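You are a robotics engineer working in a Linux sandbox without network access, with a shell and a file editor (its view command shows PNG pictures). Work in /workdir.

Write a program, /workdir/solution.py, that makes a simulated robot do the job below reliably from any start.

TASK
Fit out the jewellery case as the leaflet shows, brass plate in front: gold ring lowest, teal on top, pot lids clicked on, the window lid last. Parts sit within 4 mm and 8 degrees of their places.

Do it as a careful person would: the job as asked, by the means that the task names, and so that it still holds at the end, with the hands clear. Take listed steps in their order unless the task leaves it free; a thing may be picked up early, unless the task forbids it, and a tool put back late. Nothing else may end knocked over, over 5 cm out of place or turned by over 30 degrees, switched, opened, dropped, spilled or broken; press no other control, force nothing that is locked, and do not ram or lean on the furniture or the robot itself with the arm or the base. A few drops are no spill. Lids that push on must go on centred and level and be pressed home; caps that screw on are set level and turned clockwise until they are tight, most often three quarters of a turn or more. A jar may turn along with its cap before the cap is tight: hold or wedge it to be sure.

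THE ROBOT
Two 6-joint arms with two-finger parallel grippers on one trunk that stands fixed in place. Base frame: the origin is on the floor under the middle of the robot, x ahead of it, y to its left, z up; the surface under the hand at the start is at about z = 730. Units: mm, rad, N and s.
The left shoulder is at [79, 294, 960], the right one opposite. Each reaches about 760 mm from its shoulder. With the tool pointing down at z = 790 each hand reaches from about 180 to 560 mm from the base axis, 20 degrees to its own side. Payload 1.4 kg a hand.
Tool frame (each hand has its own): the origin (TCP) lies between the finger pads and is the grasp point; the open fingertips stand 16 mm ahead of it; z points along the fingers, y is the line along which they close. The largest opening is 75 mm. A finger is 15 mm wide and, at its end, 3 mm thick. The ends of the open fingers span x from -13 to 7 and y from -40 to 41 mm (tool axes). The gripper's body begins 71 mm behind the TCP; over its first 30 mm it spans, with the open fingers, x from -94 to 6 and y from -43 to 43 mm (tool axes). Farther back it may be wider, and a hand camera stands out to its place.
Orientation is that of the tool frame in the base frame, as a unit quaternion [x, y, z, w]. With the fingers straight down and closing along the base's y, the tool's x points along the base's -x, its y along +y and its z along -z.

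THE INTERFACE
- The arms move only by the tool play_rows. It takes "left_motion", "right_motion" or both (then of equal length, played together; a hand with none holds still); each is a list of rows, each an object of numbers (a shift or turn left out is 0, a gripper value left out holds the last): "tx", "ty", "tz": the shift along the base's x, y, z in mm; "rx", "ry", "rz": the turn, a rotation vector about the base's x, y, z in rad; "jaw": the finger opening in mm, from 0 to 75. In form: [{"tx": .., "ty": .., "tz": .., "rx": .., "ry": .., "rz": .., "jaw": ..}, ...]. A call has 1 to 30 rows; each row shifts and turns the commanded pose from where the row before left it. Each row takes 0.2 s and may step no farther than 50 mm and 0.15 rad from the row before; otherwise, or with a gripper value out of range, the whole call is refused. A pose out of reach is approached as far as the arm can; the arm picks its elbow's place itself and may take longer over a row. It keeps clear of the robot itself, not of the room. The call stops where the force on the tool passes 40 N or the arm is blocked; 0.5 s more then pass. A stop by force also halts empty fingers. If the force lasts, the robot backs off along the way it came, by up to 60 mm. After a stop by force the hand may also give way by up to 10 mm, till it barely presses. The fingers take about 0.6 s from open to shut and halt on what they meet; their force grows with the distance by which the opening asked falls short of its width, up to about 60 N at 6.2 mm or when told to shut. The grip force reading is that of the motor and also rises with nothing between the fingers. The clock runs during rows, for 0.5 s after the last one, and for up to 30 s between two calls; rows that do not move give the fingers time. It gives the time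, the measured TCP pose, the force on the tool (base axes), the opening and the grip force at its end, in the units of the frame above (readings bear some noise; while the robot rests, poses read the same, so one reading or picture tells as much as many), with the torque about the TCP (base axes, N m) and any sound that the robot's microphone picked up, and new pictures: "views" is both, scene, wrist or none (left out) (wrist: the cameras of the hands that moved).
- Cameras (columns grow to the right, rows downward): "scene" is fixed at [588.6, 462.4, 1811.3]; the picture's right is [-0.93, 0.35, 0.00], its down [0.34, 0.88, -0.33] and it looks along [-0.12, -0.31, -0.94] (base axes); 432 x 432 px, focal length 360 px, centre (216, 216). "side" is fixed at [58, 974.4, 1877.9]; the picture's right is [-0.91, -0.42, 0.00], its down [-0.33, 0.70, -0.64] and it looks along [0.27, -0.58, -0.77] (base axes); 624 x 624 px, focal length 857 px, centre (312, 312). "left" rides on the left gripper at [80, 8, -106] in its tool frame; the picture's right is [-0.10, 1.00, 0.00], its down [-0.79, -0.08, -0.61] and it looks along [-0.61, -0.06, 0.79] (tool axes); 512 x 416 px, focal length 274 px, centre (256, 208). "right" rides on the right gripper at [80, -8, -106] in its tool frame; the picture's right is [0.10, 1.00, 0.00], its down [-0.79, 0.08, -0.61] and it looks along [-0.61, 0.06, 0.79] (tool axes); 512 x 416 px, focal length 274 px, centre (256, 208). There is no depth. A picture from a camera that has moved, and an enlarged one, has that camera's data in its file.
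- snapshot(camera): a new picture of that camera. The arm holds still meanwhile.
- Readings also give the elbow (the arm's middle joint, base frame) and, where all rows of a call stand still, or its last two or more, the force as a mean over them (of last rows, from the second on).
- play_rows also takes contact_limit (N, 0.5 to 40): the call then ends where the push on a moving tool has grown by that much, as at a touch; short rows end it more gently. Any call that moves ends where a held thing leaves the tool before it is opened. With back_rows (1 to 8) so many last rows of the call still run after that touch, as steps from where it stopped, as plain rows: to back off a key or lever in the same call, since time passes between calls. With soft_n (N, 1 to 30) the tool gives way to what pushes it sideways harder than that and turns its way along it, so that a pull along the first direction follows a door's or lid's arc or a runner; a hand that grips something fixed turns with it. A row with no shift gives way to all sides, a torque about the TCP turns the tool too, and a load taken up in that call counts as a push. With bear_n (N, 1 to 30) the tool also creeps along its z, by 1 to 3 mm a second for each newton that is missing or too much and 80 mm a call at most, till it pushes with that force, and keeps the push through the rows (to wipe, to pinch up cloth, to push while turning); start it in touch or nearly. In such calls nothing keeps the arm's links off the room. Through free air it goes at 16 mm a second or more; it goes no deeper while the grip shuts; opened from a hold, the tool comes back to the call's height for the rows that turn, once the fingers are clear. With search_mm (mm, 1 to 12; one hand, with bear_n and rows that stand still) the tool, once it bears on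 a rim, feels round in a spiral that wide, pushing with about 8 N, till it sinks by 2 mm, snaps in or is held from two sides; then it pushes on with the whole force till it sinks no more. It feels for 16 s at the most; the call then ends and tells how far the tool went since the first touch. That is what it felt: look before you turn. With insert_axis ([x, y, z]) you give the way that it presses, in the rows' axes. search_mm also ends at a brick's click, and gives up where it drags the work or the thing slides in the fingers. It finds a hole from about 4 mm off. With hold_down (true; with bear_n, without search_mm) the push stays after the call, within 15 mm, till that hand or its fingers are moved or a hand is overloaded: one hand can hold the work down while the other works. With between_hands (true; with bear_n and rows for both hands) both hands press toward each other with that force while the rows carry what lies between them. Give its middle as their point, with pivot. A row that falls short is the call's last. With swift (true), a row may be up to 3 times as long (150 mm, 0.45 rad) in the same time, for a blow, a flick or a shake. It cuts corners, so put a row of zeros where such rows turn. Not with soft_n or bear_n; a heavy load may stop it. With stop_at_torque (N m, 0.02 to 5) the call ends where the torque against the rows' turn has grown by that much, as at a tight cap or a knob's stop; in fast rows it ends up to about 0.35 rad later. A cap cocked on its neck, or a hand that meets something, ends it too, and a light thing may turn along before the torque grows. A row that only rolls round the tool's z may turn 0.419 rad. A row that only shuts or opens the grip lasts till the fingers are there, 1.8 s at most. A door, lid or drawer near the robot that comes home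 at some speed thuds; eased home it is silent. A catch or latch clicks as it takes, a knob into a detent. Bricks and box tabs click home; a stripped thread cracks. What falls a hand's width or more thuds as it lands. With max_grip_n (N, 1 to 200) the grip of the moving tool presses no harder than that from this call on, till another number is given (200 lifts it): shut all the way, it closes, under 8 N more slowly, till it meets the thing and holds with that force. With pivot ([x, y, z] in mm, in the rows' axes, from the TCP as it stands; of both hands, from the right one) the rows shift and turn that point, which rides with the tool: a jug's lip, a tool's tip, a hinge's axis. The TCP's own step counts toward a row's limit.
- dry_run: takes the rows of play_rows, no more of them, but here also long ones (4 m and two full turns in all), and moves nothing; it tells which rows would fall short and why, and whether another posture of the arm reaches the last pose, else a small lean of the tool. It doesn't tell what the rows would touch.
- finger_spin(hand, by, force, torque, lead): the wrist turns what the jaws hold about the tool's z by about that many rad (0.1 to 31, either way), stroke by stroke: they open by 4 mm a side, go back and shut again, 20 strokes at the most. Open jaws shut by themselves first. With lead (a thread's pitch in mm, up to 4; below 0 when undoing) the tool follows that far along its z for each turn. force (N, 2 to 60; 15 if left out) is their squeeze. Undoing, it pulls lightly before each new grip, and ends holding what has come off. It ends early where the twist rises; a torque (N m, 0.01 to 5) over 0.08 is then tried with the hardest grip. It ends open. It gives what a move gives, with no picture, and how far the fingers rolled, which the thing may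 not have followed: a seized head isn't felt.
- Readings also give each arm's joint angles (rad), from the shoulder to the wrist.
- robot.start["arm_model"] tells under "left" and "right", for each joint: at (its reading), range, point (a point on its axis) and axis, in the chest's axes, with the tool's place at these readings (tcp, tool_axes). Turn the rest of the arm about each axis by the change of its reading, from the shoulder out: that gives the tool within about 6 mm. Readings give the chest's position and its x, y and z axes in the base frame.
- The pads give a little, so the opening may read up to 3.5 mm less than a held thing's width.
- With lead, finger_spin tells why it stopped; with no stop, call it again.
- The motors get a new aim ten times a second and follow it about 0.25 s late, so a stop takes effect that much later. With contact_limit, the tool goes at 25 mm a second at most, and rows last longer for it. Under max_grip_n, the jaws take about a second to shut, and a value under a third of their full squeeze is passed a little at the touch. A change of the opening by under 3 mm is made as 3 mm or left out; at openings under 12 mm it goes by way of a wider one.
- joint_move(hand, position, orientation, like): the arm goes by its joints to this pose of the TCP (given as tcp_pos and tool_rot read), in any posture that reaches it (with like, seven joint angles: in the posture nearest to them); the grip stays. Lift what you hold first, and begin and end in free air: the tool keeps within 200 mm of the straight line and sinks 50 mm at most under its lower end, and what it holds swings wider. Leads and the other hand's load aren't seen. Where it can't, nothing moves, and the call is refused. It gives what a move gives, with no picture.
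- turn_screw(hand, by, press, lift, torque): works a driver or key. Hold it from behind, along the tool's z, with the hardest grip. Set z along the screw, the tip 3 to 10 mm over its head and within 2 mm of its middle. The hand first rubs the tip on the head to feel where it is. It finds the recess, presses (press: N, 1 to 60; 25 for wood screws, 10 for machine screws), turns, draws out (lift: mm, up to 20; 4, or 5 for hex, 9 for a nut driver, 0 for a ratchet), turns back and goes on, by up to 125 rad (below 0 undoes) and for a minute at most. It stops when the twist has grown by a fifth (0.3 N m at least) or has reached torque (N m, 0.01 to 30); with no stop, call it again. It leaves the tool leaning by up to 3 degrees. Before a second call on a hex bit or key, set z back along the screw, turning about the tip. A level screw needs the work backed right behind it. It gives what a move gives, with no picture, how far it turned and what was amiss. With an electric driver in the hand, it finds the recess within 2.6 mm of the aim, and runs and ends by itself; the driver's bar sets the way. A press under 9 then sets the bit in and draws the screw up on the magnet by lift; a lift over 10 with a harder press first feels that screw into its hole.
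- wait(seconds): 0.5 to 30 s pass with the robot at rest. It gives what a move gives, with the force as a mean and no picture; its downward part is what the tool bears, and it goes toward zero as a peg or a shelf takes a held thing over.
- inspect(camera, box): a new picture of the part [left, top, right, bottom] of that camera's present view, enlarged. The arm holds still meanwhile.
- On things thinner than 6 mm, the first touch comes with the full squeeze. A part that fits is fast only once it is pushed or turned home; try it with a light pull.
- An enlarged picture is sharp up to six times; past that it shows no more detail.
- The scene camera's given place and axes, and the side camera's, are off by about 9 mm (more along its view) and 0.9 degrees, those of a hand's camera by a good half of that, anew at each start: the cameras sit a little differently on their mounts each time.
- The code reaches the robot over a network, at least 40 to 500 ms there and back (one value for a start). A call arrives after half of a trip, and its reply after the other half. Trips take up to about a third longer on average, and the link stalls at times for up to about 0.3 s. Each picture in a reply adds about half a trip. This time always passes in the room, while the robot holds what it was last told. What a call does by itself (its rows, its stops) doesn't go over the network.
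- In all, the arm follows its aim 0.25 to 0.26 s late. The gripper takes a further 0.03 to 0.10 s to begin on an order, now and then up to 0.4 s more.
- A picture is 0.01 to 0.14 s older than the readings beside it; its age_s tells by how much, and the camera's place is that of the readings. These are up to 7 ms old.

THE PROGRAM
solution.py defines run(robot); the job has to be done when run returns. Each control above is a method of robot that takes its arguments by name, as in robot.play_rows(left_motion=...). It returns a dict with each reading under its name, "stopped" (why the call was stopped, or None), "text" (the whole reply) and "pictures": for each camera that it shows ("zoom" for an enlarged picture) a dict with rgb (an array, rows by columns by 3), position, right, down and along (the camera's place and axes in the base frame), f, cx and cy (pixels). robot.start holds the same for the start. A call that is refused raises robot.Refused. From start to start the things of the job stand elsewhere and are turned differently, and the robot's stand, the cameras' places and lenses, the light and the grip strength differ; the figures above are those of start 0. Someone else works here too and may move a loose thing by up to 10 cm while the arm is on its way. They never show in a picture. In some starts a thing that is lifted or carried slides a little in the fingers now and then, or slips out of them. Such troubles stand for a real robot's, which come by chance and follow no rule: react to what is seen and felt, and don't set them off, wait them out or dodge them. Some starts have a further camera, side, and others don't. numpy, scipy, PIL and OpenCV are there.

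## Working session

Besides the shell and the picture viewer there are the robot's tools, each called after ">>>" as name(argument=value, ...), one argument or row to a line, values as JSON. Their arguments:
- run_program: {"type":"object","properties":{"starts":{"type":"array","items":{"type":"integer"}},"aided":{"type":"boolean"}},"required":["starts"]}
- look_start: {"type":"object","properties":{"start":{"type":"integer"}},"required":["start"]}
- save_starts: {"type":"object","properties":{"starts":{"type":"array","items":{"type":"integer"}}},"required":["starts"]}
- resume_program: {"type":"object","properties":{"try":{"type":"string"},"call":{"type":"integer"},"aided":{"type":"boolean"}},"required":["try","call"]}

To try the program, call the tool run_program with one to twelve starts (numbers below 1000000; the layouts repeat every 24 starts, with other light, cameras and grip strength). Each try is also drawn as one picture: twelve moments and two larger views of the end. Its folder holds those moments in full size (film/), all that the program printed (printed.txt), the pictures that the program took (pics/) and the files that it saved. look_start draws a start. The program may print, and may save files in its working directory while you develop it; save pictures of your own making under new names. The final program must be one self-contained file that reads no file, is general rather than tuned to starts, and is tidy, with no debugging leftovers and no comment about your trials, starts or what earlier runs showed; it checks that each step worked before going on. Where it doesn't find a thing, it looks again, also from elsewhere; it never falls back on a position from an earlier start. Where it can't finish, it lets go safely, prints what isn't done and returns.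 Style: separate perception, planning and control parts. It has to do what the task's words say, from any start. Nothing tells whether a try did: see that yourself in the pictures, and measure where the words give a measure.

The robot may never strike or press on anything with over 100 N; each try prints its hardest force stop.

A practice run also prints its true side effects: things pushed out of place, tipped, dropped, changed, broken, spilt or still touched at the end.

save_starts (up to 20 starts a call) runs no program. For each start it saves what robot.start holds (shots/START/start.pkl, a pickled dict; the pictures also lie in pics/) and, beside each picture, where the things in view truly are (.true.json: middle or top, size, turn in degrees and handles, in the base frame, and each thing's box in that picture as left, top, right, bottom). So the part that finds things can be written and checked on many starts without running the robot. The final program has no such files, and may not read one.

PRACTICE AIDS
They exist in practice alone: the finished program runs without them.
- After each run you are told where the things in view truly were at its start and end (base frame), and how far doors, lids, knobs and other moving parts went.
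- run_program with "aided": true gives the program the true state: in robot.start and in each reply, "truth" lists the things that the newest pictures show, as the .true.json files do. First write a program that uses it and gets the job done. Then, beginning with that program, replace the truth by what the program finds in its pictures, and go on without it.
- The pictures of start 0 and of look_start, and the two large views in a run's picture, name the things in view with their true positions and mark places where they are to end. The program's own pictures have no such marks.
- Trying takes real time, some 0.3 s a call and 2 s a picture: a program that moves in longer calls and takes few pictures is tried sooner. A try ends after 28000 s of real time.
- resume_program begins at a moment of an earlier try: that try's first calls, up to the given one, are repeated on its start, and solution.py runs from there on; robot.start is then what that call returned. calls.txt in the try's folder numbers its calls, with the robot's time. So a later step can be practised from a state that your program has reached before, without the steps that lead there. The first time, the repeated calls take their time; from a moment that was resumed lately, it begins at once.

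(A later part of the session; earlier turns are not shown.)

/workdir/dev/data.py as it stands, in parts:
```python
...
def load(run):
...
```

```bash
cd /workdir && grep -v -e ' sink ' -e ' poise ' -e '  trim' runs/034_start118/out.txt | sed -n 1,140p | cut -c1-200
```

```text
2|   sight left 86 86 478 [192.7 -11.3   3.7]
3|   sight left 86 81 768 [-1.6  2.6 -4.1]
4|   sight left 88 85 642 [ 0.9  2.2 -1.3]
5|   sight left 90 82 507 [ 1.0 -0.6  0.2]
6|   sight left 86 88 429 [ 0.7  0.3  0.6]
7|   sight left 83 79 596 [-1.1  0.1  0.7]
8|   sight left 90 80 727 [-0.4  1.6  1.0]
8|   scan left 18
9|   scan left 13
10|   scan left 10
11|   scan left 8
12|   scan left 5
15|   sight right 79 81 678 [ 0.9 -1.9 -8.1]
16|   sight right 80 84 424 [ 1.9  0.5  5.5]
17|   sight right 84 81 514 [ 0.8  1.0  1.0]
18|   sight right 87 77 654 [ 0.4 -0.1 -1.4]
19|   sight right 80 79 518 [ 0.6  0.0 -2.9]
20|   sight right 81 78 483 [-0.4 -0.1 -0.7]
21|   sight right 85 78 457 [ 0.6  0.1 -0.0]
21|   scan right 26
22|   scan right 19
24|   scan right 10
25|   scan right 7
26|   scan right 5
27|   find divider rack 83 [ 432.5  402.2  734.4] 0
27|   find window lid 82 [ 605.0  404.5  734.2] 1
27|   find green pot 82 [548.6 -54.2 734.3] 1
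27|   find pillow 81 [379.5 -57.9 738.0] 1
27|   find red pot 80 [ 546.8 -243.5  733.3] 0
27|   find white pot lid 80 [ 454.8 -234.1  737.7] 0
27|   find green pot lid 80 [ 454.8 -145.4  736.6] 0
27|   find ring roll 77 [ 708.6 -144.6  730.2] 2
27|   find ring roll 75 [ 407.5 -238.4  737.5] 2
27|   find ring post 73 [ 397.6  264.1  736.9] 1
27|   find white pot 73 [ 564.2 -147.7  735.8] 0
27|   find gold ring 73 [ 422.9   77.2  728.9] 0
27|   find teal ring 72 [ 427.1  140.4  729.1] 0
27|   find red pot lid 72 [453.3 -59.6 737.2] 1
27|   find silver ring 67 [ 426.9   17.5  729.0] 0
27|   find ring roll 66 [648.9 -40.6 734.8] 0
27| === 0 long divider  sim 130 real 333 cpu 61
27|  plan long divider L w5 o25 s22/23 h0 t0 c3.4
29|   rack 78 701 [-4.1  9.4 -0.5  0.6  0.2  1.6]
29|  plan long divider L w5 o25 s23/23 h0 t0 c3.4
30|   rack 79 677 [-1.3  1.0  1.0 -0.0  0.3 -0.1]
33|   rack 80 705 [ 1.2  3.9 -0.3  0.2 -0.4  0.2]
38|   gap 4.1 of 5 54.9
42|   helper [-274.2  -88.2  157.0]
45|   case 81 813 [ 4.4 -0.5  1.0  2.5 -4.2 -5.5]
46|   case 71 588 [-5.7 -0.4  0.1 -3.0  7.0  1.8]
46|   load 70 379 [-4.7 -0.2 -1.8  1.9 -4.1  4.6] gap 4.1
46|   line up [  0.5  -4.7 -13.5 -11.7   7.9  -6.4]
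51|   case 82 814 [ 0.9 -0.3 -1.8 -0.8  5.9 -0.2]
52|   case 70 578 [-6.3 -0.5  2.1 -3.0  0.6  1.9]
52|   load 70 386 [-0.0 -0.1  0.0  3.3  1.3  2.5] gap 4.1
61|   case 80 820 [-0.9 -0.8  0.9  0.7 -1.0  2.7]
62|   case 70 575 [-5.5  0.0  1.0 -3.5  2.1 -1.0]
62|   load 72 377 [ -0.6  -0.0   0.1   0.1 -15.8   0.1] gap 4.1
68|   case 80 828 [-0.1  0.0  1.7 -2.3 -4.7  0.1]
69|   case 70 571 [-5.3 -0.1 -0.6 -1.4  6.6 -1.4]
69|   load 73 381 [-0.0  0.0 -0.1 -0.1 -1.7 -0.7] gap 4.1
72|   case 81 837 [-1.5  0.1 -2.0  0.9  3.7 -5.0]
73|   case 72 562 [-3.9 -0.3  1.9 -3.2  3.0  3.1]
73|   load 70 381 [ 0.1 -0.0  0.2 -0.1 -0.3  1.4] gap 4.1
74|   swung 17.7 of 4.0 [-1.5 -3.4 17.7 -0.7  0.7 -0.1] -2.2
75|   case 78 839 [ 1.0  0.1  2.8 -0.8 -9.3  0.5]
76|   case 67 525 [-4.7 -0.4 -1.3  1.5 13.6  6.1]
76|   load 68 384 [-0.1 -0.0 -0.5  2.7  1.4  0.3] gap 4.1
76|   GATE long divider 50 try 0 to 31.2: 29.6 29.6 [-7.6  0.4 29.6 -0.9 39.7  3.1]
85|   case 78 849 [-3.2 -0.2 -2.4 -2.4  6.6  2.3]
86|   case 68 545 [-1.3 -0.5  1.0  3.1  6.4  3.4]
86|   load 70 376 [ 0.0 -0.0 -0.0  1.2  1.3  0.3] gap 4.1
94|   case 80 841 [-0.1  0.5 -0.9  4.6  0.9 -2.4]
95|   case 69 545 [-1.1 -0.9  1.7 -0.1  5.6  5.5]
95|   load 72 375 [ 0.0  0.0 -0.0 -0.8 -1.4  0.1] gap 4.1
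98|   swung -5.4 of 4.0 [ 0.5  8.0 -5.4  0.3 -0.5 -0.5] 0.2
99|   case 77 827 [-0.2  0.0 -0.8  1.8  1.0 -1.0]
100|   case 68 539 [-1.3 -1.1  2.9 -2.9  5.6  5.6]
100|   load 71 373 [-0.1 -0.0  0.1  0.3 -6.3  0.5] gap 4.1
100|   GATE long divider 28 try 0 to -1.0: 34.1 34.1 [  3.8  -0.7  34.1  -3.4 -14.9   2.2]
109|   case 77 833 [-0.7 -0.5  1.1 -4.4 -1.5  1.0]
110|   case 68 530 [-0.3 -0.5  1.8  2.6  6.4  5.5]
110|   load 71 368 [-0.1  0.0  0.1  0.3  1.6  0.0] gap 4.1
117|   case 78 816 [ 0.7  0.3  0.6  3.3 -3.5 -0.0]
118|   case 69 535 [-1.1 -0.7  0.9 -0.9 10.3  6.2]
118|   load 71 370 [ 0.0  0.0  0.0 -0.0 -1.6 -1.0] gap 4.1
122|   case 77 833 [-0.1 -0.8  0.1 -4.6 -0.0 -1.0]
123|   case 68 541 [-0.7 -0.2  0.9  3.6 10.0  6.4]
123|   load 70 365 [-0.0 -0.1  0.0  0.1  0.1  1.0] gap 4.1
126|   swung 3.3 of 4.0 [-0.6 -0.4  3.3  0.3  0.2 -0.5] -0.1
135|   case 75 841 [ 0.2  0.2 -2.0  1.1  1.1  2.0]
136|   case 74 526 [ 0.4 -0.7  2.0  1.2  6.4  5.0]
136|   load 75 340 [-0.2  0.2 -0.1 -2.3 -1.3 -2.6] gap 4.1
136|   GATE long divider 28 try 1 to -1.0: 6.0 6.1 [ 0.2  0.3  6.0  1.0 -3.2  3.4]
145|   case 76 832 [-0.7 -0.6  2.1 -1.8  0.0 -1.9]
146|   case 68 531 [-0.3  0.0  0.7  3.7  9.1  6.8]
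146|   load 71 368 [ 0.2 -0.2  0.1  2.6  1.4  1.5] gap 4.1
154|   case 77 828 [ 0.5  0.7  0.8  3.3 -3.8  0.0]
155|   case 67 543 [-0.7 -1.3 -0.2 -0.1 12.6  6.9]
155|   load 72 364 [-0.2  0.0  0.1  0.1 -1.7  0.0] gap 4.1
157|   swung 4.1 of 4.0 [ 0.2 -1.0  4.1  0.5 -0.4 -0.1] -1.7
161|   case 77 834 [-1.6 -0.4 -2.2 -1.1  8.0  0.3]
162|   case 68 533 [ 0.6 -0.9  2.0  0.9  5.3  5.4]
162|   load 71 364 [ 0.1 -0.0  0.0  0.9 -0.9  0.2] gap 4.1
162|   GATE long divider 28 try 2 to -1.0: 28.1 28.3 [  3.3  -0.1  28.1  -0.8 -17.3   0.1]
166|   case 77 827 [ 2.3  0.3  2.2  2.5 -7.5  0.2]
167|   case 60 533 [ 6.1 -2.2 -5.1 -1.8 -3.4  7.9]
167|   load 58 371 [  0.0   0.5  -0.5 -12.7  -0.8  -8.4] gap 4.1
170|   case 78 828 [-1.0 -0.5 -1.6 -2.6  8.9  3.2]
171|   case 70 555 [-0.5 -0.5  1.4  0.9  3.8  2.2]
171|   load 73 371 [-0.0 -0.4  0.4  9.6 -0.5  7.3] gap 4.1
180|   case 78 831 [ 0.6  0.4  1.9  1.9 -8.4 -3.1]
181|   case 67 534 [-1.0 -1.0 -0.4 -0.7 11.5  6.2]
181|   load 71 368 [ 0.0 -0.1  0.1  1.7  0.9  0.6] gap 4.1
190|   case 77 835 [-0.9 -0.3 -1.2 -3.3  4.6  5.0]
191|   case 67 539 [-0.1 -0.5  0.9  3.0  7.1  1.1]
191|   load 71 361 [-0.1 -0.0 -0.1  0.7  0.8  0.8] gap 4.1
193|   case 78 822 [ 0.2  0.7  0.5  4.0 -3.2 -6.0]
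194|   case 68 532 [-0.3 -1.1  0.4 -1.7 10.6  7.2]
194|   load 71 365 [ 0.1  0.0  0.0 -0.1 -1.3 -0.4] gap 4.1
197|   swung 1.2 of 4.0 [-0.3 -3.1  1.2  0.2  0.0 -0.9] 0.7
201|   case 76 838 [-1.1 -0.3 -2.0 -1.3  7.1  4.1]
202|   case 67 534 [ 0.7 -0.7  2.5 -0.7  4.1  3.0]
202|   load 71 369 [-0.0 -0.1  0.1  1.3 -1.2  0.3] gap 4.1
202|   GATE long divider 28 try 3 to -1.0: 27.9 28.2 [  4.2  -0.5  27.9  -2.3 -35.0  -1.8]
211|   case 76 837 [ 1.0  0.4  1.9  1.0 -6.9 -2.4]
212|   case 67 532 [-0.2 -1.2  0.6 -1.6 10.6  5.9]
212|   load 70 363 [-0.0  0.0 -0.1 -1.2 -0.5  0.4] gap 4.1
221|   case 77 832 [-0.2 -0.6 -0.1 -3.6  1.5  0.3]
222|   case 69 541 [ 0.2 -0.7  0.5  2.5  8.9  3.8]
222|   load 72 359 [-0.1  0.0 -0.0  0.3  0.7 -1.0] gap 4.1
227|   case 76 838 [ 0.2  0.5  0.1  3.0 -1.7 -0.2]
228|   case 68 529 [ 0.0 -1.1  0.4 -0.1 10.2  4.8]
228|   load 72 363 [-0.0 -0.0  0.1 -0.2  0.4  1.0] gap 4.1
230|   swung 4.2 of 4.0 [ 0.3 -0.2  4.2  0.6 -0.3  0.2] 0.0
234|   case 77 833 [-0.4 -0.3 -1.6 -1.2  6.5  1.1]
235|   case 69 534 [ 0.3 -0.8  2.1  0.7  4.5  4.5]
235|   load 71 366 [-0.0 -0.0 -0.1  0.5 -0.9 -0.7] gap 4.1
235|   GATE long divider 28 try 4 to -1.0: 28.1 28.2 [  2.9  -0.4  28.1  -0.9 -16.2  -0.7]
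241|   case 77 820 [ 0.7 -0.0  1.0  0.6 -4.2  0.0]
```

```bash
cd /workdir && cat dev/ks.py dev/xs.py dev/rv.py; ls runs/034_start118/ runs/034_start118/k | head -80
```

```text
"""ks.py RUN call...  -> tmp/m.png montage of kept overlays"""
import sys,glob,cv2,numpy as np,os
run=glob.glob('/workdir/runs/'+sys.argv[1]+'*')[0];tiles=[]
for c in sys.argv[2:]:
    sel=None
    if ':' in c: c,sel=c.split(':')
    im=cv2.imread(f'{run}/k/{int(c):04d}.jpg');t=[im[y:y+416,x:x+512] for y in range(0,im.shape[0],416) for x in range(0,im.shape[1],512)]
    tiles+=t if sel is None else [t[int(sel)]]
cols=min(3,len(tiles)) if len(tiles)!=4 else 2
while len(tiles)%cols: tiles.append(tiles[0]*0)
cv2.imwrite('/workdir/tmp/m.png',np.vstack([np.hstack(tiles[i:i+cols]) for i in range(0,len(tiles),cols)]))
"""xs.py RUN:call[:x|y] ... : cross-sections (silhouettes) in the case frame"""
import sys,pickle
exec(open('/workdir/dev/lib.py').read())
src=open('/workdir/dev/harness.py').read()
exec(src[src.index('def scene_from'):src.index('def light')])
ims=[]
for a in sys.argv[1:]:
    run,call,*ax=a.split(':');call=int(call);ax=ax[0] if ax else 'y'
    K=pickle.load(open(f'/workdir/runs/{run}/kept.pkl','rb'))
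    tag,c,views,st,grasps=min(K,key=lambda k:abs(k[1]-call))
    sc=scene_from(st);back=inverse(sc.case);pose,gap=views[0][4][0];tool=back@pose
    held=min([p for p in sc.parts if p.pose is not None],key=lambda p:norm(p.pose[:3,3]-pose[:3,3]))
    S=5;u=1 if ax=='y' else 0;mid=(back@held.pose)[:3,3]
    im=np.full((110*S,110*S,3),255,np.uint8)
    def px(p): return (int((p[u]-mid[u]+55)*S),int((110-p[2])*S))
    g=grid(np.arange(110*S)/S,np.arange(110*S)/S);P=np.zeros((len(g),3));P[:,2]=110-g[:,0];P[:,u]=g[:,1]-55+mid[u]
    for off,col in ((-34.5,(200,200,255)),(34.5,(200,255,200)),(0,(150,150,150))):
        P[:,1-u]=mid[1-u]+off;W=apply(sc.case,P)
        for b in sc.bodies(but=held): im[(b.distance(W,1)<0).reshape(im.shape[:2])]=col
    P[:,1-u]=mid[1-u];im[(held.body.distance(apply(sc.case,P),1)<0).reshape(im.shape[:2])]=(200,100,255)
    G=Gripper(gap);pts=np.random.default_rng(0).uniform([-94,-60,-70],[6,60,16],(400000,3));pts=pts[G.distance(pts)<0]
    for p in apply(tool,pts): cv2.circle(im,px(p),1,(0,0,0),-1)
    W=apply(pose,np.vstack([pts,G.skin()]));d=np.min([b.distance(W,10) for b in sc.bodies(but=held)],0)
    print(a,tag,c,'gap',gap,'finger clearance %.1f'%d.min(),'at',apply(back,W[d.argmin()]).round(1),'part',mid.round(1))
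    cv2.putText(im,a,(3,15),0,.5,(0,0,255),1);ims.append(im)
while len(ims)%3: ims.append(ims[0]*0)
cv2.imwrite('/workdir/tmp/m.png',np.vstack([np.hstack(ims[i:i+3]) for i in range(0,len(ims),3)]))
"""helpers to replay kept views"""
exec(open('/workdir/dev/lib.py').read())
_src=open('/workdir/dev/harness.py').read()
exec(_src[_src.index('def scene_from'):_src.index('def light')])
class Run:
    def __init__(s,name):
        s.d=glob.glob(f'/workdir/runs/{name}*')[0];s.K=pickle.load(open(s.d+'/kept.pkl','rb'))
        s.P=[(f[:-5]+'.png',json.load(open(f))) for f in sorted(glob.glob(s.d+'/pics/*.json'),key=lambda f:(int(f.split('/')[-1].split('_')[0]),f)) if '/000_' not in f]
    def entry(s,call):
        tag,c,vs,st,gr=min(s.K,key=lambda k:abs(k[1]-call));views=[]
        frac=c/s.K[-1][1]
        for vc,cam,f,ce,hands in vs:
            cands=[(abs(i/len(s.P)-frac)*60+norm(np.array(j['position'])-cam[:3,3])/10+1e3*(abs(j['f']-f)+abs(j['cx']-.5-ce[0])+abs(j['cy']-.5-ce[1])>.3),i) for i,(p,j) in enumerate(s.P)]
            i=min(cands)[1];p,j=s.P[i];j=dict(j,rgb=cv2.imread(p)[:,:,::-1]);views.append(View(j,cam,[Body(Gripper(g),q) for q,g in hands]));views[-1].file=p
        return tag,views,scene_from(st),gr
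runs/034_start118/:
calls.txt
ck0.pkl
film
film.png
hops.pkl
k
kept.pkl
out.txt
pics
printed.txt
solution.py

runs/034_start118/k:
0027.jpg
0029.jpg
0030.jpg
0033.jpg
0046.jpg
0052.jpg
0062.jpg
0069.jpg
0073.jpg
0076.jpg
0086.jpg
0095.jpg
0100.jpg
0110.jpg
0118.jpg
0123.jpg
0136.jpg
0146.jpg
0155.jpg
0162.jpg
0167.jpg
0171.jpg
0181.jpg
0191.jpg
0194.jpg
0202.jpg
0212.jpg
0222.jpg
0228.jpg
0235.jpg
0242.jpg
0256.jpg
0263.jpg
0267.jpg
0277.jpg
0287.jpg
0290.jpg
0298.jpg
0307.jpg
0313.jpg
0321.jpg
0328.jpg
0337.jpg
0342.jpg
0347.jpg
0352.jpg
```

```bash
cd /workdir && awk -F'|' '$1>=46 && $1<=165' runs/034_start118/out.txt | grep -v -e ' case ' -e ' load ' | cut -c1-160; python3 dev/ks.py 034_start118 136 162
```

```text
46|   line up [  0.5  -4.7 -13.5 -11.7   7.9  -6.4]
50|    trim 2 [ -0.1   0.0  -0.7 -10.3   0.2   1.7]
52|    poise [-1.8 -1.9  0.0 -0.3  0.9  0.1] -3.4
53|    poise [ 2.8 -2.1  0.0 -0.4  0.3 -0.0] 2.3
54|    poise [-0.4  1.4  0.0  0.2  0.8 -0.1] -9.3
55|    poise [-0.5  0.2  0.0  0.1  0.8 -0.1] -6.5
56|    poise [ 0.4  0.7  0.0  0.1  0.7 -0.1] -10.2
57|    poise [ 5.2 -3.5  0.0 -0.7 -0.2 -0.1] 14.3
58|    poise [-0.0  1.3  0.0  0.1  0.5  0.0] -16.3
59|    poise [-4.5 -1.6  0.0 -0.3  0.6 -0.0] 1.8
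62|    poise [-4.1  1.1  0.0  0.3  0.9  0.1] -1.4
63|    poise [ 1.4 -0.9  0.0 -0.2  0.1 -0.2] -3.2
64|    poise [-0.1 -0.1  0.0  0.0  0.3  0.1] -9.8
65|    poise [-0.7 -0.8  0.0 -0.1  0.3 -0.2] 8.6
66|    poise [-0.1  0.1  0.0  0.1  0.2 -0.2] -8.4
67|    poise [-0.3 -0.3  0.0  0.1  0.3  0.1] -0.4
69|    poise [ 0.2  0.1  0.0  0.1  0.5  0.0] 1.3
70|    poise [-0.3 -0.7  0.0 -0.1  0.6  0.0] 2.3
71|    poise [ 0.7  0.9  0.0  0.2  0.5  0.0] -2.6
73|    poise [ 1.2  1.3  0.0  0.2  0.4 -0.1] -4.5
74|   swung 17.7 of 4.0 [-1.5 -3.4 17.7 -0.7  0.7 -0.1] -2.2
76|   GATE long divider 50 try 0 to 31.2: 29.6 29.6 [-7.6  0.4 29.6 -0.9 39.7  3.1]
76|    poise [ -0.4 -17.4   0.0  -0.9   0.0  -1.0] 1.7
77|    poise [ 0.4  8.5  0.0  0.2 -0.3  0.8] 1.4
78|    poise [ 0.3  6.4  0.0  0.1 -0.3 -0.0] -3.8
79|    poise [ 0.0 -2.8  0.0 -0.2 -0.2 -0.0] 0.6
80|    poise [ 0.3  5.0  0.0  0.1 -0.3 -0.1] 11.2
81|    poise [-0.1 -7.6  0.0 -0.2 -0.2 -0.1] -1.5
82|    poise [ 0.1 -0.6  0.0  0.0 -0.3 -0.1] 2.1
83|    poise [-0.2 -1.1  0.0  0.0 -0.1 -0.2] 2.5
86|    poise [-0.3  3.6  0.0  0.2 -0.0  0.5] 0.5
87|    poise [-0.1  1.3  0.0  0.1 -0.2  0.2] 1.9
88|    poise [-0.1  2.0  0.0  0.0 -0.2  0.2] -5.4
89|    poise [-0.1  1.0  0.0  0.0 -0.2  0.2] 1.8
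90|    poise [ 0.0  1.1  0.0  0.0 -0.2  0.2] 0.1
91|    poise [-0.1 -2.5  0.0 -0.1 -0.2  0.2] 0.0
92|    poise [-0.1 -1.7  0.0 -0.1 -0.2  0.2] -1.3
93|    poise [ 0.0  0.8  0.0 -0.0 -0.2  0.2] -2.5
95|    poise [ 0.2  0.1  0.0 -0.0 -0.4 -0.5] -3.5
98|   swung -5.4 of 4.0 [ 0.5  8.0 -5.4  0.3 -0.5 -0.5] 0.2
100|   GATE long divider 28 try 0 to -1.0: 34.1 34.1 [  3.8  -0.7  34.1  -3.4 -14.9   2.2]
100|    poise [ 0.3  3.6  0.0  0.1 -0.2 -0.7] -2.9
101|    poise [ 0.2 -3.0  0.0 -0.2 -0.2 -0.7] -0.3
102|    poise [ 0.2  3.6  0.0  0.2 -0.1 -0.7] 4.8
103|    poise [-0.1 -6.5  0.0 -0.1 -0.1  0.8] -1.0
104|    poise [ 0.1 -0.6  0.0  0.2 -0.1  0.7] 2.2
105|    poise [-0.0  2.9  0.0  0.3 -0.1 -0.4] -3.7
106|    poise [-0.2 -3.2  0.0  0.1 -0.0 -0.4] -0.7
107|    poise [-0.0  2.1  0.0  0.3 -0.1 -0.4] 3.3
110|    poise [-0.2  4.1  0.0  0.3  0.1 -0.1] 0.9
111|    poise [-0.1 -5.7  0.0  0.0 -0.1 -0.1] 3.0
112|    poise [-0.1 -7.0  0.0 -0.0 -0.1 -0.0] -7.0
113|    poise [ 0.1 -2.2  0.0  0.1 -0.1 -0.0] -1.6
114|    poise [ 0.1 -2.3  0.0  0.2 -0.2 -0.0] -0.7
115|    poise [ 0.1 -1.5  0.0  0.2 -0.2 -0.0] -1.3
116|    poise [ 0.1 -0.8  0.0  0.2 -0.2 -0.0] -1.8
118|    poise [ 0.3 -1.6  0.0  0.1 -0.3 -0.3] -1.2
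119|    poise [ 0.1 -2.6  0.0  0.1 -0.2 -0.4] 0.7
120|    poise [ 0.2  0.1  0.0  0.2 -0.2 -0.4] 1.9
121|    poise [-0.0 -0.1  0.0  0.2 -0.1 -0.4] -0.4
123|    poise [-0.5  0.4  0.0  0.3  0.2 -0.5] -0.2
126|   swung 3.3 of 4.0 [-0.6 -0.4  3.3  0.3  0.2 -0.5] -0.1
127|    sink 23.8 [-0.4 -0.8 -2.5 -3.4 15.3 -2.9] 1.8
128|    sink 19.2 [ 0.1  0.3  0.0  3.2 13.4 -2.7] 1.3
129|    sink 13.9 [ 0.5  0.1  0.8  1.7  9.4 -2.8] 1.5
130|    sink 12.6 [-0.1  0.1 -3.1  1.8 10.6 -2.8] 2.6
131|    sink 6.3 [-0.1 -0.3  1.8 -0.6  8.9 -3.3] 2.9
132|    sink 5.6 [ 0.2 -0.3 -3.8 -0.7  7.3 -4.0] 4.8
133|    sink 5.2 [-0.1 -0.3 -2.6 -0.7  7.7 -4.0] 6.0
134|    sink 5.1 [-0.6 -0.2 -2.9 -0.9  5.3 -4.0] 7.7
136|   GATE long divider 28 try 1 to -1.0: 6.0 6.1 [ 0.2  0.3  6.0  1.0 -3.2  3.4]
136|    poise [ 0.4 21.6  0.0  0.9 -0.2 -1.1] 25.2
137|    poise [ 0.1 -4.2  0.0  0.1 -0.2  1.6] -1.1
138|    poise [ 0.0  2.7  0.0  0.3 -0.1  1.1] -4.4
139|    poise [-0.2 -1.4  0.0  0.1 -0.0 -0.8] -3.9
140|    poise [-0.2 -2.2  0.0  0.2 -0.0  0.6] 0.2
141|    poise [-0.0  4.2  0.0  0.4 -0.1  0.6] -0.7
142|    poise [-0.3 -4.0  0.0  0.1 -0.0 -0.2] 0.8
143|    poise [-0.0  3.9  0.0  0.4 -0.1 -0.2] -0.1
146|    poise [-0.2  6.7  0.0  0.5 -0.1 -0.7] 3.0
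147|    poise [-0.4 -3.0  0.0  0.2 -0.1  0.4] -2.2
148|    poise [-0.4 -2.9  0.0  0.2 -0.1  0.4] 0.5
149|    poise [-0.3 -3.7  0.0  0.3 -0.2  0.5] 3.7
150|    poise [-0.2 -1.1  0.0  0.4 -0.2  0.5] -3.5
151|    poise [-0.5 -1.3  0.0  0.4 -0.0 -0.1] -2.7
152|    poise [-0.2 -4.2  0.0  0.3 -0.2 -0.0] -0.9
153|    poise [-0.1  0.6  0.0  0.5 -0.3 -0.1] -0.2
155|    poise [ 0.3  0.5  0.0  0.5 -0.4 -0.1] 0.7
157|   swung 4.1 of 4.0 [ 0.2 -1.0  4.1  0.5 -0.4 -0.1] -1.7
158|    sink 27.3 [-2.9  0.4 -6.8  4.1 24.3 -0.3] 1.4
159|    sink 27.0 [-2.6  0.4 -2.8  3.3 14.2 -0.3] 1.8
160|    sink 27.0 [-1.8  0.3 -2.9  2.9  8.5 -0.3] 1.8
162|   GATE long divider 28 try 2 to -1.0: 28.1 28.3 [  3.3  -0.1  28.1  -0.8 -17.3   0.1]
162|    poise [ 0.1  7.6  0.0  0.4 -0.1 -0.0] 3.1
163|    poise [-0.1  2.6  0.0  0.1  0.0 -0.0] -8.3
164|    poise [-0.3 -5.6  0.0 -0.2  0.1 -0.1] -6.3
165|    poise [-0.1 -0.0  0.0  0.1 -0.1 -0.1] 1.1
```

View /workdir/tmp/m.png

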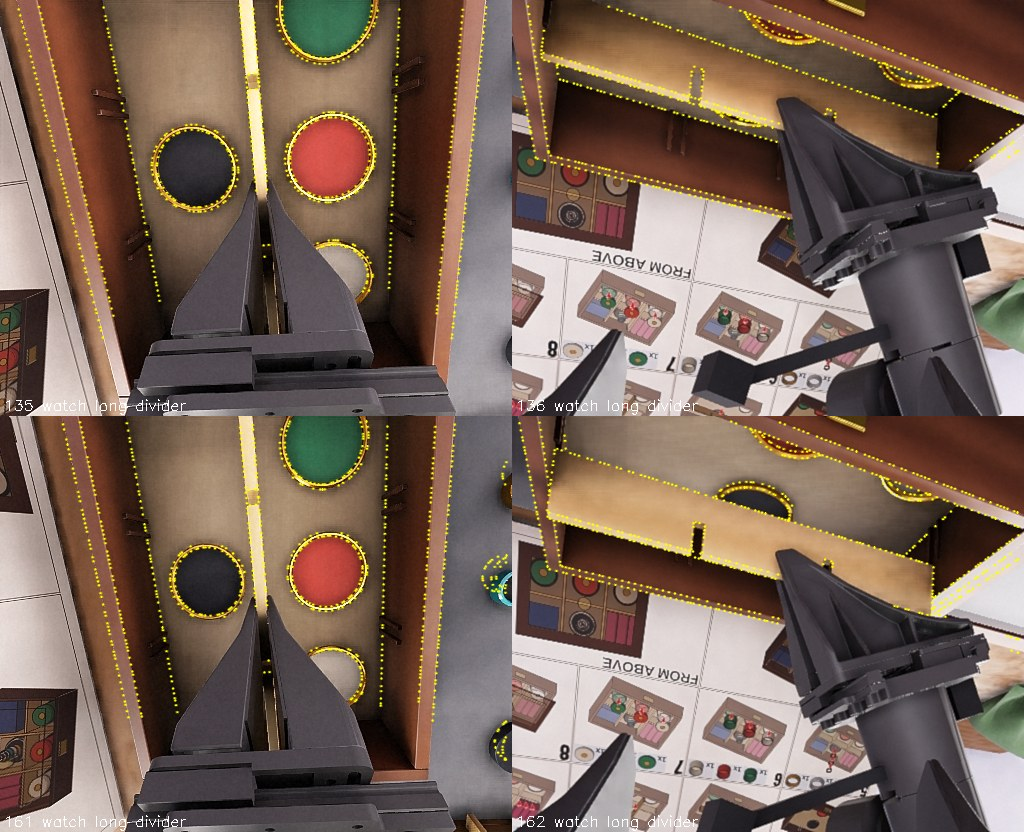

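```bash
cd /workdir && cat src/20_arm.py && python3 - <<'EOF'
import pickle,numpy as np
np.set_printoptions(precision=1,suppress=True,linewidth=220,floatmode='fixed',sign=' ')
for h in pickle.load(open('runs/034_start118/hops.pkl','rb'))[:45]:
    print(h[0],h[1][0],'stroke',h[3]*1e3,'made',h[4]*1e3,'kick',h[5]*1e3)
EOF
```

```text
# ============================================================================ models of the arms

JOINTS = [0, 1, 3, 4, 5, 6]
STAND_TOP = 876.0


def _spin(axis, angles):
    """Rotation matrices about one coordinate axis for an array of angles."""
    i, j = (axis + 1) % 3, (axis + 2) % 3
    out = np.zeros(np.shape(angles) + (3, 3))
    out[..., axis, axis] = 1
    out[..., i, i] = out[..., j, j] = np.cos(angles)
    out[..., j, i] = np.sin(angles)
    out[..., i, j] = -out[..., j, i]
    return out


def stand_room(points):
    """How far points are from where the robot halts before its own stand: the top plate and the two pedestals on it."""
    x, y, z = np.moveaxis(points, -1, 0)
    plate = np.max([x - 163, z - STAND_TOP, np.abs(y) - 450], axis=0)
    return np.minimum(plate, np.maximum(np.hypot(x - 60, np.abs(y) - 300) - 75, z - 1060))


class Kinematics:
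    """A yaw joint, three pitch joints, a side joint and a roll joint, solved in closed form.

    Angles are counted right-handed from the pose with arm and tool pointing straight up.
    """

    ZERO = np.array([0, 0, 0, 0, np.pi / 2, 0])

    def __init__(self, start, side):
        model = start['arm_model'][side]
        points = np.array(model['point'])[JOINTS] + np.round(start['chest position'])
        axes = unit(np.array(model['axis'])[JOINTS])
        motion, at, along = np.eye(4), [], []
        for point, axis, angle in zip(points, axes, self.ZERO - np.array(model['at'])[JOINTS]):
            at.append(apply(motion, point))
            along.append(motion[:3, :3] @ axis)
            motion = motion @ turn(axis * angle, point)
        tcp = apply(motion, model['tcp'] + np.round(start['chest position']))
        wrist = np.r_[at[5][:2], at[4][2]]
        self.signs = np.sign(np.sum(along * np.array([Z, Y, Y, Y, X, Z]), axis=1))
        self.limits = np.sort(self.angles(np.array(model['range']).T), axis=0)
        self.base = np.r_[at[0][:2], at[1][2]]
        self.links = np.diff([self.base, at[1], at[2], at[3], wrist, tcp], axis=0) * [1, 0, 1]
        self.straight = -np.arctan2(self.links[2, 0], self.links[2, 2])

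    def angles(self, readings):
        return (np.asarray(readings)[..., JOINTS] - self.ZERO) * self.signs

    def chain(self, q):
        """The tool pose, a point on each joint axis, and the axes."""
        rotation, point, points, axes = np.eye(3), self.base, [], []
        for axis, angle, link in zip((2, 1, 1, 1, 0, 2), q, (0, 1, 2, 3, None, 4)):
            points.append(point)
            axes.append(rotation[:, axis])
            rotation = rotation @ _spin(axis, angle)
            if link is not None:
                point = point + rotation @ self.links[link]
        return frame(rotation, point), np.array(points), np.array(axes)

    def pose(self, q):
        return self.chain(q)[0]

    def jacobian(self, q, point=None):
        pose, points, axes = self.chain(q)
        point = pose[:3, 3] if point is None else point
        return np.vstack([np.cross(axes, point - points).T, axes.T])

    def solve(self, poses):
        """Elbow-up joint angles for one pose or many, and how far they are from any limit."""
        rotation = poses[..., :3, :3]
        wrist = poses[..., :3, 3] - rotation @ self.links[4] - self.base
        heading = np.arctan2(wrist[..., 1], wrist[..., 0])
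        local = _spin(2, -heading) @ rotation
        pitch = np.arctan2(local[..., 0, 2], local[..., 2, 2]) % (2 * np.pi)
        out = np.hypot(wrist[..., 0], wrist[..., 1]) - self.links[0, 0] - self.links[3, 2] * np.sin(pitch)
        up = wrist[..., 2] - self.links[3, 2] * np.cos(pitch)
        upper, fore = norm(self.links[1]), norm(self.links[2])
        cosine = (out ** 2 + up ** 2 - upper ** 2 - fore ** 2) / (2 * upper * fore)
        bend = np.arccos(np.clip(cosine, -1, 1))
        shoulder = np.arctan2(out, up) - np.arctan2(fore * np.sin(bend), upper + fore * np.cos(bend))
        elbow = bend + self.straight
        q = np.stack([heading, shoulder, elbow, pitch - shoulder - elbow,
                      -np.arcsin(np.clip(local[..., 1, 2], -1, 1)),
                      np.arctan2(local[..., 1, 0], local[..., 1, 1])], -1)
        room = np.minimum(q - self.limits[0], self.limits[1] - q).min(-1)
        return q, np.minimum(room, np.where(cosine < 1, bend - 0.2, 0.8 - cosine))

    def confined(self, q):
        """The nearest joint angles that the arm can be told to take."""
        low = self.limits[0].copy()
        low[2] = self.straight + 0.1
        return np.clip(q, low + 0.005, self.limits[1] - 0.005)

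    def nearest(self, pose):
        """Joint angles for a pose; where it is out of reach, the tool leans as little as will bring it there."""
        across = unit(np.cross(Z, pose[:3, 3] - self.base))
        q, room = self.solve(pose)
        if room < 0.03:
            leans = np.array(sorted(span(0.6, 0.01), key=abs))
            q, room = self.solve(np.array([turn(across * lean, pose[:3, 3]) @ pose for lean in leans]))
            q = q[np.argmax(np.minimum(room, 0.03) - 0.1 * np.abs(leans))]
        return self.confined(q)

    def limbs(self, q):
        """Balls, as centre and radius, that cover the arm and its hand."""
        pose, points, _ = self.chain(q)
        spine = np.vstack([np.linspace(a, b, 7) for a, b in itertools.pairwise(points[1:5])])
        return np.vstack([np.c_[spine, np.full(len(spine), 50)], np.pad(apply(pose, Gripper(75).skin()[::5]), ((0, 0), (0, 1)), constant_values=8)])

    def weight_torques(self, q):
        """Roughly what the arm's own weight puts on each joint, in N m."""
        pose, points, axes = self.chain(q)
        masses = [(1.3, points[1:3].mean(0), 2), (1.0, points[2:4].mean(0), 3), (0.6, points[3:5].mean(0), 4),
                  (0.25, apply(pose, [-44, 0, -130]), 5), (0.7, apply(pose, [-40, 0, -80]), 6)]
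        torques = np.zeros(6)
        for mass, centre, carriers in masses:
            lever = centre - points[:carriers]
            torques[:carriers] += 0.00981 * mass * (lever[:, 0] * axes[:carriers, 1] - lever[:, 1] * axes[:carriers, 0])
        return torques

    def motor_angles(self, reply, side):
        """The joint readings, sharpened by the finer readings of the tool and the elbow."""
        q = self.angles(reply[f'{side}_joint angles'])
        tool = frame(Rotation.from_quat(reply[f'{side}_tool_rot']).as_matrix(), reply[f'{side}_tcp_pos'])
        pose, points, _ = self.chain(q)
        rows = np.vstack([self.jacobian(q), self.jacobian(q, points[2])[:3] * [1, 1, 0, 0, 0, 0], np.eye(6)])
        misses = np.r_[difference(tool, pose), reply[f'{side}_elbow'] - points[2], np.zeros(6)]
        noise = np.repeat([0.12, 0.0009, 0.15, 0.0006], [3, 3, 3, 6])
        return q + np.linalg.lstsq(rows / noise[:, None], misses / noise, rcond=None)[0]

53 l stroke [  0.0   0.0   0.0 -16.7   1.7  -4.4] made [ 1.4 15.8  1.1 -1.3  9.9 -4.9] kick [-4.0 -9.0 -0.0 -2.5  5.0 -3.0]
54 l stroke [  0.0  -8.6   0.0 -15.3 -12.8   0.0] made [  0.7 -30.5   9.1 -31.9 -15.5  -0.1] kick [-4.0 -9.0 -0.0 -5.3 -5.0 -2.8]
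55 l stroke [  0.0  20.2   0.0  12.3   7.3   0.0] made [-0.2  6.5  2.5  8.9  5.7  0.2] kick [-4.0  9.0 -0.0  2.5  2.9 -2.8]
56 l stroke [  0.0  12.6   0.0   1.8   1.6   0.0] made [  0.4   4.8 -24.2  10.2   1.3  -0.2] kick [-4.0  9.0 -0.0  3.7  3.5 -2.8]
57 l stroke [  0.0  18.9   0.0   5.7   0.0   0.0] made [ 4.4 42.3 17.5 22.8 18.0 -1.7] kick [-4.0  9.0 -0.0  1.6 -4.1 -2.8]
58 l stroke [  0.0 -33.8   0.0 -26.9 -19.7   9.6] made [  0.7 -51.4 -25.8 -23.4 -19.3  11.8] kick [-4.0 -9.0 -0.0 -3.2 -4.1  3.0]
59 l stroke [  0.0  33.0   0.0  11.7   6.3   0.0] made [  1.9  24.6  25.1  11.5   5.2   0.4] kick [-4.0  9.0 -0.0 -0.5  3.5 -2.8]
60 l stroke [  0.0   0.0   0.0 -16.8   7.2   0.0] made [ -0.3 -18.7  18.7 -30.5   5.2  -0.4] kick [-4.0 -9.0 -0.0 -4.4  3.9 -2.8]
63 l stroke [ 0.0  0.0  0.0  8.7  9.9 -9.8] made [ -0.2   0.8  -2.8  16.6  13.9 -13.4] kick [-4.0 -9.0 -0.0 -0.5  4.6 -2.8]
64 l stroke [ 0.0  0.0  0.0 -8.1 -8.6 10.0] made [ 0.8 -9.9 -8.0 -2.9 -7.7 13.6] kick [-4.0 -9.0 -0.0 -2.3 -4.2  2.2]
65 l stroke [ 0.0 21.2  0.0  0.0  0.0 -9.5] made [ -2.0  27.0  22.8  -5.9   2.0 -13.4] kick [-4.0  9.0 -0.0 -4.1 -4.5 -1.5]
66 l stroke [  0.0 -18.9   0.0  -8.1   0.0  10.8] made [  0.3 -41.6  13.7 -17.5   0.5   6.6] kick [-4.0 -9.0 -0.0 -4.1 -4.5  0.9]
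67 l stroke [  0.0  18.6   0.0   0.0   0.0   3.9] made [ 0.1 15.6  4.4  1.2 -0.1  5.6] kick [-4.0  9.0 -0.0 -2.0 -4.5  2.4]
70 l stroke [ 0.0 -5.1  0.0  0.0  0.0 -7.1] made [-0.4  3.1 -4.2  8.8  0.1 -6.6] kick [-4.0 -9.0 -0.0 -2.0 -4.5 -0.2]
71 l stroke [ 0.0 -6.9  0.0 -7.0  0.0  0.0] made [  0.3 -10.9  -1.3 -14.6   0.1   0.8] kick [-4.0 -9.0 -0.0 -2.0 -4.5 -0.3]
74 l stroke [  0.0  27.3   0.0   0.0   0.0   0.0] made [-1.2 40.6 27.9 -4.1  0.2 -0.5] kick [-4.0  9.0 -0.0  0.1 -4.5 -0.3]
78 l stroke [ 0.0 -4.7  0.0 18.2  0.0 -9.1] made [  0.2 -13.4   3.8   3.3   0.2  -9.2] kick [-4.0 -9.0 -0.0 -2.6 -4.5 -0.3]
79 l stroke [  0.0   0.0   0.0  12.3   0.0   0.0] made [ 0.3  2.6 16.0  6.9 -1.0  0.1] kick [-4.0 -9.0 -0.0  0.2 -4.5 -0.3]
80 l stroke [ 0.0  0.0  0.0 -6.8  0.0  0.0] made [  0.2  14.3  13.4 -24.9   0.1  -0.5] kick [-4.0 -9.0 -0.0  0.1 -4.5 -0.3]
81 l stroke [  0.0 -24.5   0.0  11.0   0.0   0.0] made [  0.3 -43.2  31.3   3.0   1.3   4.0] kick [-4.0 -9.0 -0.0  2.1 -4.5 -0.3]
82 l stroke [  0.0   0.0   0.0 -15.9   0.0   0.0] made [  0.3  10.2  -1.8 -14.6  -0.0   0.2] kick [-4.0 -9.0 -0.0  2.2 -4.5 -0.3]
83 l stroke [ 0.0 -7.5  0.0  0.0 -5.9  0.0] made [ 0.1 -3.0  2.2  2.5 -5.5 -0.1] kick [-4.0 -9.0 -0.0  1.7 -4.5 -0.3]
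84 l stroke [ 0.0 -4.8  0.0 -3.5  0.0  0.0] made [  0.5  -6.4  14.6 -12.0   0.3  -0.1] kick [-4.0 -9.0 -0.0  1.7 -4.6 -0.3]
87 l stroke [ 0.0  0.0  0.0  7.7  7.3 -5.8] made [-0.4  5.8 -1.0  5.3  7.0 -5.3] kick [-4.0 -9.0 -0.0  4.2  3.2 -0.3]
88 l stroke [ 0.0 -6.3  0.0  2.4  0.0  0.0] made [  0.8 -11.9 -10.0   5.3  -0.8   0.2] kick [-4.0 -9.0 -0.0  5.1 -4.6 -0.5]
89 l stroke [  0.0  12.8   0.0   3.9   0.0   0.0] made [-0.8 13.5  7.2 -3.4  0.1  1.0] kick [-4.0  9.0 -0.0  4.1 -4.6 -0.5]
90 l stroke [ 0.0 -5.1  0.0  0.0  4.4  0.0] made [ 0.8 -6.3  1.4 -1.6  1.6  0.2] kick [-4.0 -9.0 -0.0  3.8  3.3 -0.5]
91 l stroke [ 0.0  0.0  0.0  3.5  0.0  0.0] made [-0.7 -2.7  4.8  5.0 -0.2 -0.2] kick [-4.0 -9.0 -0.0  6.9 -4.6 -0.5]
92 l stroke [ 0.0  0.0  0.0 -6.2  0.0  0.0] made [-0.2  3.8 -8.9  3.8 -0.6 -0.1] kick [-4.0 -9.0 -0.0  3.8 -4.6 -0.5]
93 l stroke [ 0.0  0.0  0.0 -4.7  0.0  0.0] made [ 0.0 -3.4 -3.1 -4.0  0.3  0.6] kick [-4.0 -9.0 -0.0  1.0 -4.6 -0.5]
96 l stroke [  0.0  23.2   0.0   0.0   0.0   0.0] made [-0.3  7.4 12.0 -1.1  0.7 -0.6] kick [-4.0  9.0 -0.0  0.8 -4.6 -0.5]
97 l stroke [  0.0  14.6   0.0   0.0   0.0   0.0] made [ -0.6   8.1 -15.8   7.0  -0.7   0.1] kick [-4.0  9.0 -0.0  0.8 -4.6 -0.5]
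98 l stroke [  0.0  18.6   0.0   0.0   0.0   0.0] made [-0.6 -7.4 -6.9 -5.7 -0.1 -0.2] kick [-4.0  9.0 -0.0  0.8 -4.6 -0.5]
101 l stroke [ 0.0  0.0  0.0  7.9  0.0  8.0] made [  0.7   3.0  10.8   7.3   2.2   5.4] kick [-4.0 -9.0 -0.0  6.4 -4.6  1.8]
102 l stroke [ 0.0  0.0  0.0 -6.7 -7.8  2.7] made [ -0.1   1.9  15.7 -24.6  -6.8  -0.3] kick [-4.0 -9.0 -0.0  0.8 -4.6  2.7]
103 l stroke [  0.0 -12.0   0.0   7.8   0.0   2.9] made [  0.8 -21.6  15.0   8.9   1.6   5.7] kick [-4.0 -9.0 -0.0  6.6 -5.0  4.5]
104 l stroke [  0.0   0.0   0.0 -13.3   0.0  -9.4] made [ -0.1   1.8  13.1 -22.4   1.7  -7.0] kick [-4.0 -9.0 -0.0  2.9 -5.0 -0.5]
105 l stroke [ 0.0 -6.4  0.0  0.0 -4.9 -2.4] made [ -0.4 -13.4  -0.8  -5.6  -4.9  -3.6] kick [-4.0 -9.0 -0.0  5.0 -5.0 -1.3]
106 l stroke [ 0.0  0.0  0.0  6.9  0.0  0.0] made [-0.0 -2.4 16.7  1.0  1.3 -0.0] kick [-4.0 -9.0 -0.0  6.2 -5.0 -0.9]
107 l stroke [ 0.0  0.0  0.0 -7.1  0.0  0.0] made [  0.2  10.1   1.3 -12.1   0.6   0.1] kick [-4.0 -9.0 -0.0  5.0 -5.0 -0.9]
108 l stroke [ 0.0 -9.2  0.0  5.4  0.0  0.0] made [-0.4 -8.4 -3.9  4.4 -0.5  0.3] kick [-4.0 -9.0 -0.0  9.0 -5.0 -0.9]
111 l stroke [ 0.0  0.0  0.0  7.0  6.3  0.0] made [ 1.0 -1.8 14.1  8.3  7.4  0.1] kick [-4.0 -9.0 -0.0  9.4  4.3 -0.9]
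112 l stroke [  0.0  -5.5   0.0 -12.2   0.0   0.0] made [ -0.2 -21.2   3.6  -1.7   0.4   0.1] kick [-4.0 -9.0 -0.0  6.7 -5.0 -0.9]
113 l stroke [  0.0  16.7   0.0 -13.4   0.0   0.0] made [ 0.9 16.3 -7.2 -5.1 -0.4 -0.4] kick [-4.0  9.0 -0.0  3.9 -5.0 -0.9]
114 l stroke [ 0.0  0.0  0.0 -4.1  0.0  0.0] made [-0.5 -3.5  6.4 -3.5  0.1  0.1] kick [-4.0 -9.0 -0.0  1.8 -5.0 -0.9]
```

```bash
cd /workdir && python3 - <<'EOF'
import pickle,numpy as np,glob,re
np.set_printoptions(precision=1,suppress=True,linewidth=220,floatmode='fixed',sign=' ')
for d in sorted(glob.glob('runs/034*'))+sorted(glob.glob('runs/032*')):
    H=pickle.load(open(d+'/hops.pkl','rb'))
    marks=[(int(m[1]),m[2]) for m in re.finditer(r'(\d+)\| === \d+ (.*?)  sim',open(d+'/out.txt').read())]
    out=[]
    for (c,n),(c2,_) in zip(marks,marks[1:]+[(1e9,'')]):
        for s in ('left','right'):
            h=[x for x in H if c<x[0]<=c2 and x[1]==s]
            if len(h)>2: out.append('%s%s n%d e%.0f'%(''.join(w[:2] for w in n.split()),s[0].upper(),len(h),1e3*np.sqrt(np.mean([x[4][2]**2 for x in h]))))
    print(d[5:],' | '.join(out))
EOF
sed -n 50,66p runs/034_start118/calls.txt | cut -c1-250; cat src/22_calib.py | sed -n 1,102p
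```

```text
034_start107 lodiL n13 e1 | shdiL n3 e3 | shdiL n8 e2 | ripoL n6 e5 | grpoL n5 e3 | repoL n130 e2
034_start109 lodiL n17 e4 | shdiL n3 e2 | shdiL n4 e2 | ripoL n3 e2 | grpoL n8 e1 | repoL n69 e7 | whpoL n7 e3 | grpoliL n117 e3
034_start111 lodiL n11 e1 | shdiL n6 e4 | shdiL n4 e2 | ripoL n3 e2
034_start112 lodiL n7 e5 | shdiL n4 e2 | shdiL n6 e3 | ripoL n4 e2 | repoR n8 e1 | whpoR n8 e8 | grpoliR n3 e3 | repoliL n4 e4 | whpoliR n7 e6 | wiliL n11 e3
034_start113 lodiL n27 e15 | shdiL n17 e2 | shdiL n5 e1
034_start115 lodiL n61 e17 | shdiL n12 e1 | ripoL n8 e8 | grpoL n53 e2 | repoL n50 e5 | whpoL n21 e4 | grpoliL n9 e3 | repoliL n6 e2 | whpoliL n26 e2 | wiliL n12 e2
034_start116 lodiL n8 e1 | shdiL n3 e1 | shdiL n4 e0 | ripoL n15 e1 | grpoL n8 e0 | repoL n3 e1 | whpoL n3 e0 | grpoliL n19 e1 | repoliL n16 e1 | whpoliL n11 e1 | wiliL n4 e1
034_start118 lodiL n177 e10
034_start97 lodiL n3 e5 | shdiL n9 e3 | ripoL n8 e2 | grpoR n4 e1 | repoR n4 e5 | repoliR n3 e2 | whpoliR n10 e1 | wiliL n6 e1
034_start98 lodiL n24 e8 | shdiL n3 e7 | ripoL n3 e4
032_start48 lodiL n20 e3 | shdiL n5 e1 | shdiL n3 e1 | ripoL n8 e1 | grpoL n41 e5 | repoL n16 e3 | whpoL n69 e1 | grpoliL n12 e1 | repoliL n8 e1 | whpoliL n10 e3 | wiliL n3 e5
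032_start51 lodiL n41 e2 | ripoL n10 e9
032_start53 lodiL n18 e10 | shdiL n3 e10 | ripoL n9 e1 | grpoL n3 e3 | repoL n42 e2 | whpoL n4 e2 | grpoliL n16 e1 | repoliL n6 e2 | whpoliL n12 e1 | wiliL n5 e1
032_start55 lodiL n8 e1 | shdiL n5 e2 | ripoL n11 e3 | repoL n4 e1 | whpoL n6 e1 | grpoliL n9 e2 | repoliL n57 e2
032_start57 lodiL n28 e1 | shdiL n10 e1
032_start58 lodiL n25 e6 | shdiL n5 e2 | shdiL n4 e1 | ripoL n3 e4
032_start62 lodiL n8 e1 | shdiL n4 e1
032_start67 
50 217.8 s play_rows
51 218.2 s snapshot
52 218.9 s inspect
53 223.0 s play_rows
54 226.5 s play_rows
55 229.9 s play_rows
56 233.5 s play_rows
57 236.1 s play_rows
58 240.4 s play_rows
59 243.9 s play_rows
60 246.5 s play_rows
61 246.9 s snapshot
62 247.6 s inspect
63 252.0 s play_rows
64 255.5 s play_rows
65 258.1 s play_rows
66 261.5 s play_rows

Sighting = namedtuple('Sighting', 'motor slack camera information')


class Calibration:
    """Where an arm's links and camera truly are, given what its motors read.

    Each joint has an offset, gives under the arm's weight, and has play; the camera sits a
    little off its place. All of these are fitted to sightings of the case and of the fingers.
    """

    MEAN = np.array([[0] * 6, [0, 1.5e-3, 1.5e-3, 4e-3, 4e-3, 0], [3.2e-3, 1.5e-3, 1e-3, 1e-3, 3e-3, 1.7e-3], [0] * 6])
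    SPREAD = np.array([[0.02, 0.02, 0.02, 0.05, 0.05, 0.05], [1e-6, 1e-3, 1.5e-3, 8e-3, 8e-3, 1e-6], [1e-3] * 6,
                       [4, 4, 4, 0.006, 0.006, 0.006]])

    def __init__(self, kinematics, start, side):
        picture = start['pictures'][side]
        axes = Rotation.from_matrix(np.array([picture['right'], picture['down'], picture['along']]).T)
        self.kinematics = kinematics
        self.nominal = inverse(kinematics.pose(kinematics.motor_angles(start, side))) @ frame(axes.as_matrix(), picture['position'])
        self.case_sightings, self.finger_sightings = [], []
        self.adopt(np.zeros(self.MEAN.size))

    def adopt(self, deviations):
        self.deviations = deviations
        self.offset, self.flex, self.play, seat = self.MEAN + self.SPREAD * deviations.reshape(self.MEAN.shape)
        self.mount = nudged(self.nominal, seat)

    def bias(self, q):
        return self.offset + self.flex * self.kinematics.weight_torques(q)

    def links(self, motor, slack):
        """The links' angles; slack tells, from -1 to 1, where in its play each motor stands."""
        return motor + self.bias(motor) - self.play * slack

    def misses(self, case):
        """How far each sighting is from what this calibration predicts, in standard deviations."""
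        out = []
        for sighting in self.case_sightings:
            camera = self.kinematics.pose(self.links(sighting.motor, sighting.slack)) @ self.mount
            out.append(sighting.information @ difference(inverse(case) @ camera @ inverse(sighting.camera), np.eye(4)))
        for sighting in self.finger_sightings:
            out.append(sighting.information @ difference(self.mount @ inverse(sighting.camera), np.eye(4)))
        return np.array(out).reshape(-1, 6)


def sighting_of(hand, view, fit, sigmas):
    """The camera's pose in the frame of a fitted shape, weighted for the fit and for further noise."""
    axes = np.kron(np.eye(2), fit.pose[:3, :3])
    spread = np.linalg.inv(axes.T @ fit.information @ axes + belief([30] * 3 + [0.2] * 3)) + np.diag(np.square(sigmas))
    weight = np.linalg.cholesky(np.linalg.inv(spread)).T
    return Sighting(hand.motor, hand.slack, inverse(fit.pose) @ view.camera, weight)


def calibrate(calibrations, case):
    """Fit the arms' calibrations and the level case's pose to all sightings; gives that pose."""
    def unpack(x):
        for calibration, deviations in zip(calibrations, x[4:].reshape(len(calibrations), -1)):
            calibration.adopt(deviations)
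        return standing(*x[:3], x[3] / 100)

    def residuals(x):
        pose = unpack(x)
        misses = np.vstack([calibration.misses(pose) for calibration in calibrations])
        softened = misses / (1 + np.sum(misses ** 2, axis=1, keepdims=True) / 60) ** 0.25
        return np.r_[softened.ravel(), x[4:], (x[2] - MAT) / 2]

    guess = np.r_[case[:3, 3], 100 * yaw_of(case), np.ravel([calibration.deviations for calibration in calibrations])]
    return unpack(least_squares(residuals, guess, max_nfev=8, ftol=1e-4).x)


class Friction:
    """How far each motor's aim must lead it for the joint to move; learnt from every free move."""

    # Per joint: lead in the direction of travel, steady sag, and the growth of both with the load.
    MEAN = np.array([[5, 0, 0, 0], [25, -4, 2, -1], [17, 0, 0, 0], [21, -2, 0, 0], [16, 0, 0, 0], [15, 0, 0, 0]]) / 1e3
    SPREAD = np.array([[2, 1.5, 0.1, 0.1], [5, 6, 1.2, 1.2], [4, 5, 0.1, 0.1], [4, 3, 5, 5], [4, 2, 0.1, 0.1], [3, 2, 0.1, 0.1]]) / 1e3
    NOISE = np.array([2, 4, 5, 4, 2, 2.5]) / 1e3
    USUAL_LOAD = np.array([0, 10, 5.3, 0.3, 0, 0])

    def __init__(self, kinematics):
        self.kinematics = kinematics
        self.terms = self.MEAN.copy()
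        self.spread = np.array([np.diag(row ** 2) for row in self.SPREAD])

    def _features(self, q, direction):
        load = self.kinematics.weight_torques(q) - self.USUAL_LOAD
        return np.c_[direction, np.ones(6), direction * load, load]

    def lead(self, q, direction):
        return np.sum(self.terms * self._features(q, direction), axis=1)

    def learn(self, q, direction, excess):
        """Take in by how much the leads of the moving joints were larger than expected."""
        for joint, features in enumerate(self._features(q, direction)):
            if direction[joint]:
                gain = self.spread[joint] @ features
                variance = features @ gain + self.NOISE[joint] ** 2
                surprise = np.clip(excess[joint], *(2 * np.sqrt(variance) * np.array([-1, 1])))
                self.terms[joint] += gain * surprise / variance
                self.spread[joint] += np.diag(self.SPREAD[joint] ** 2) / 300 - np.outer(gain, gain) / variance
```

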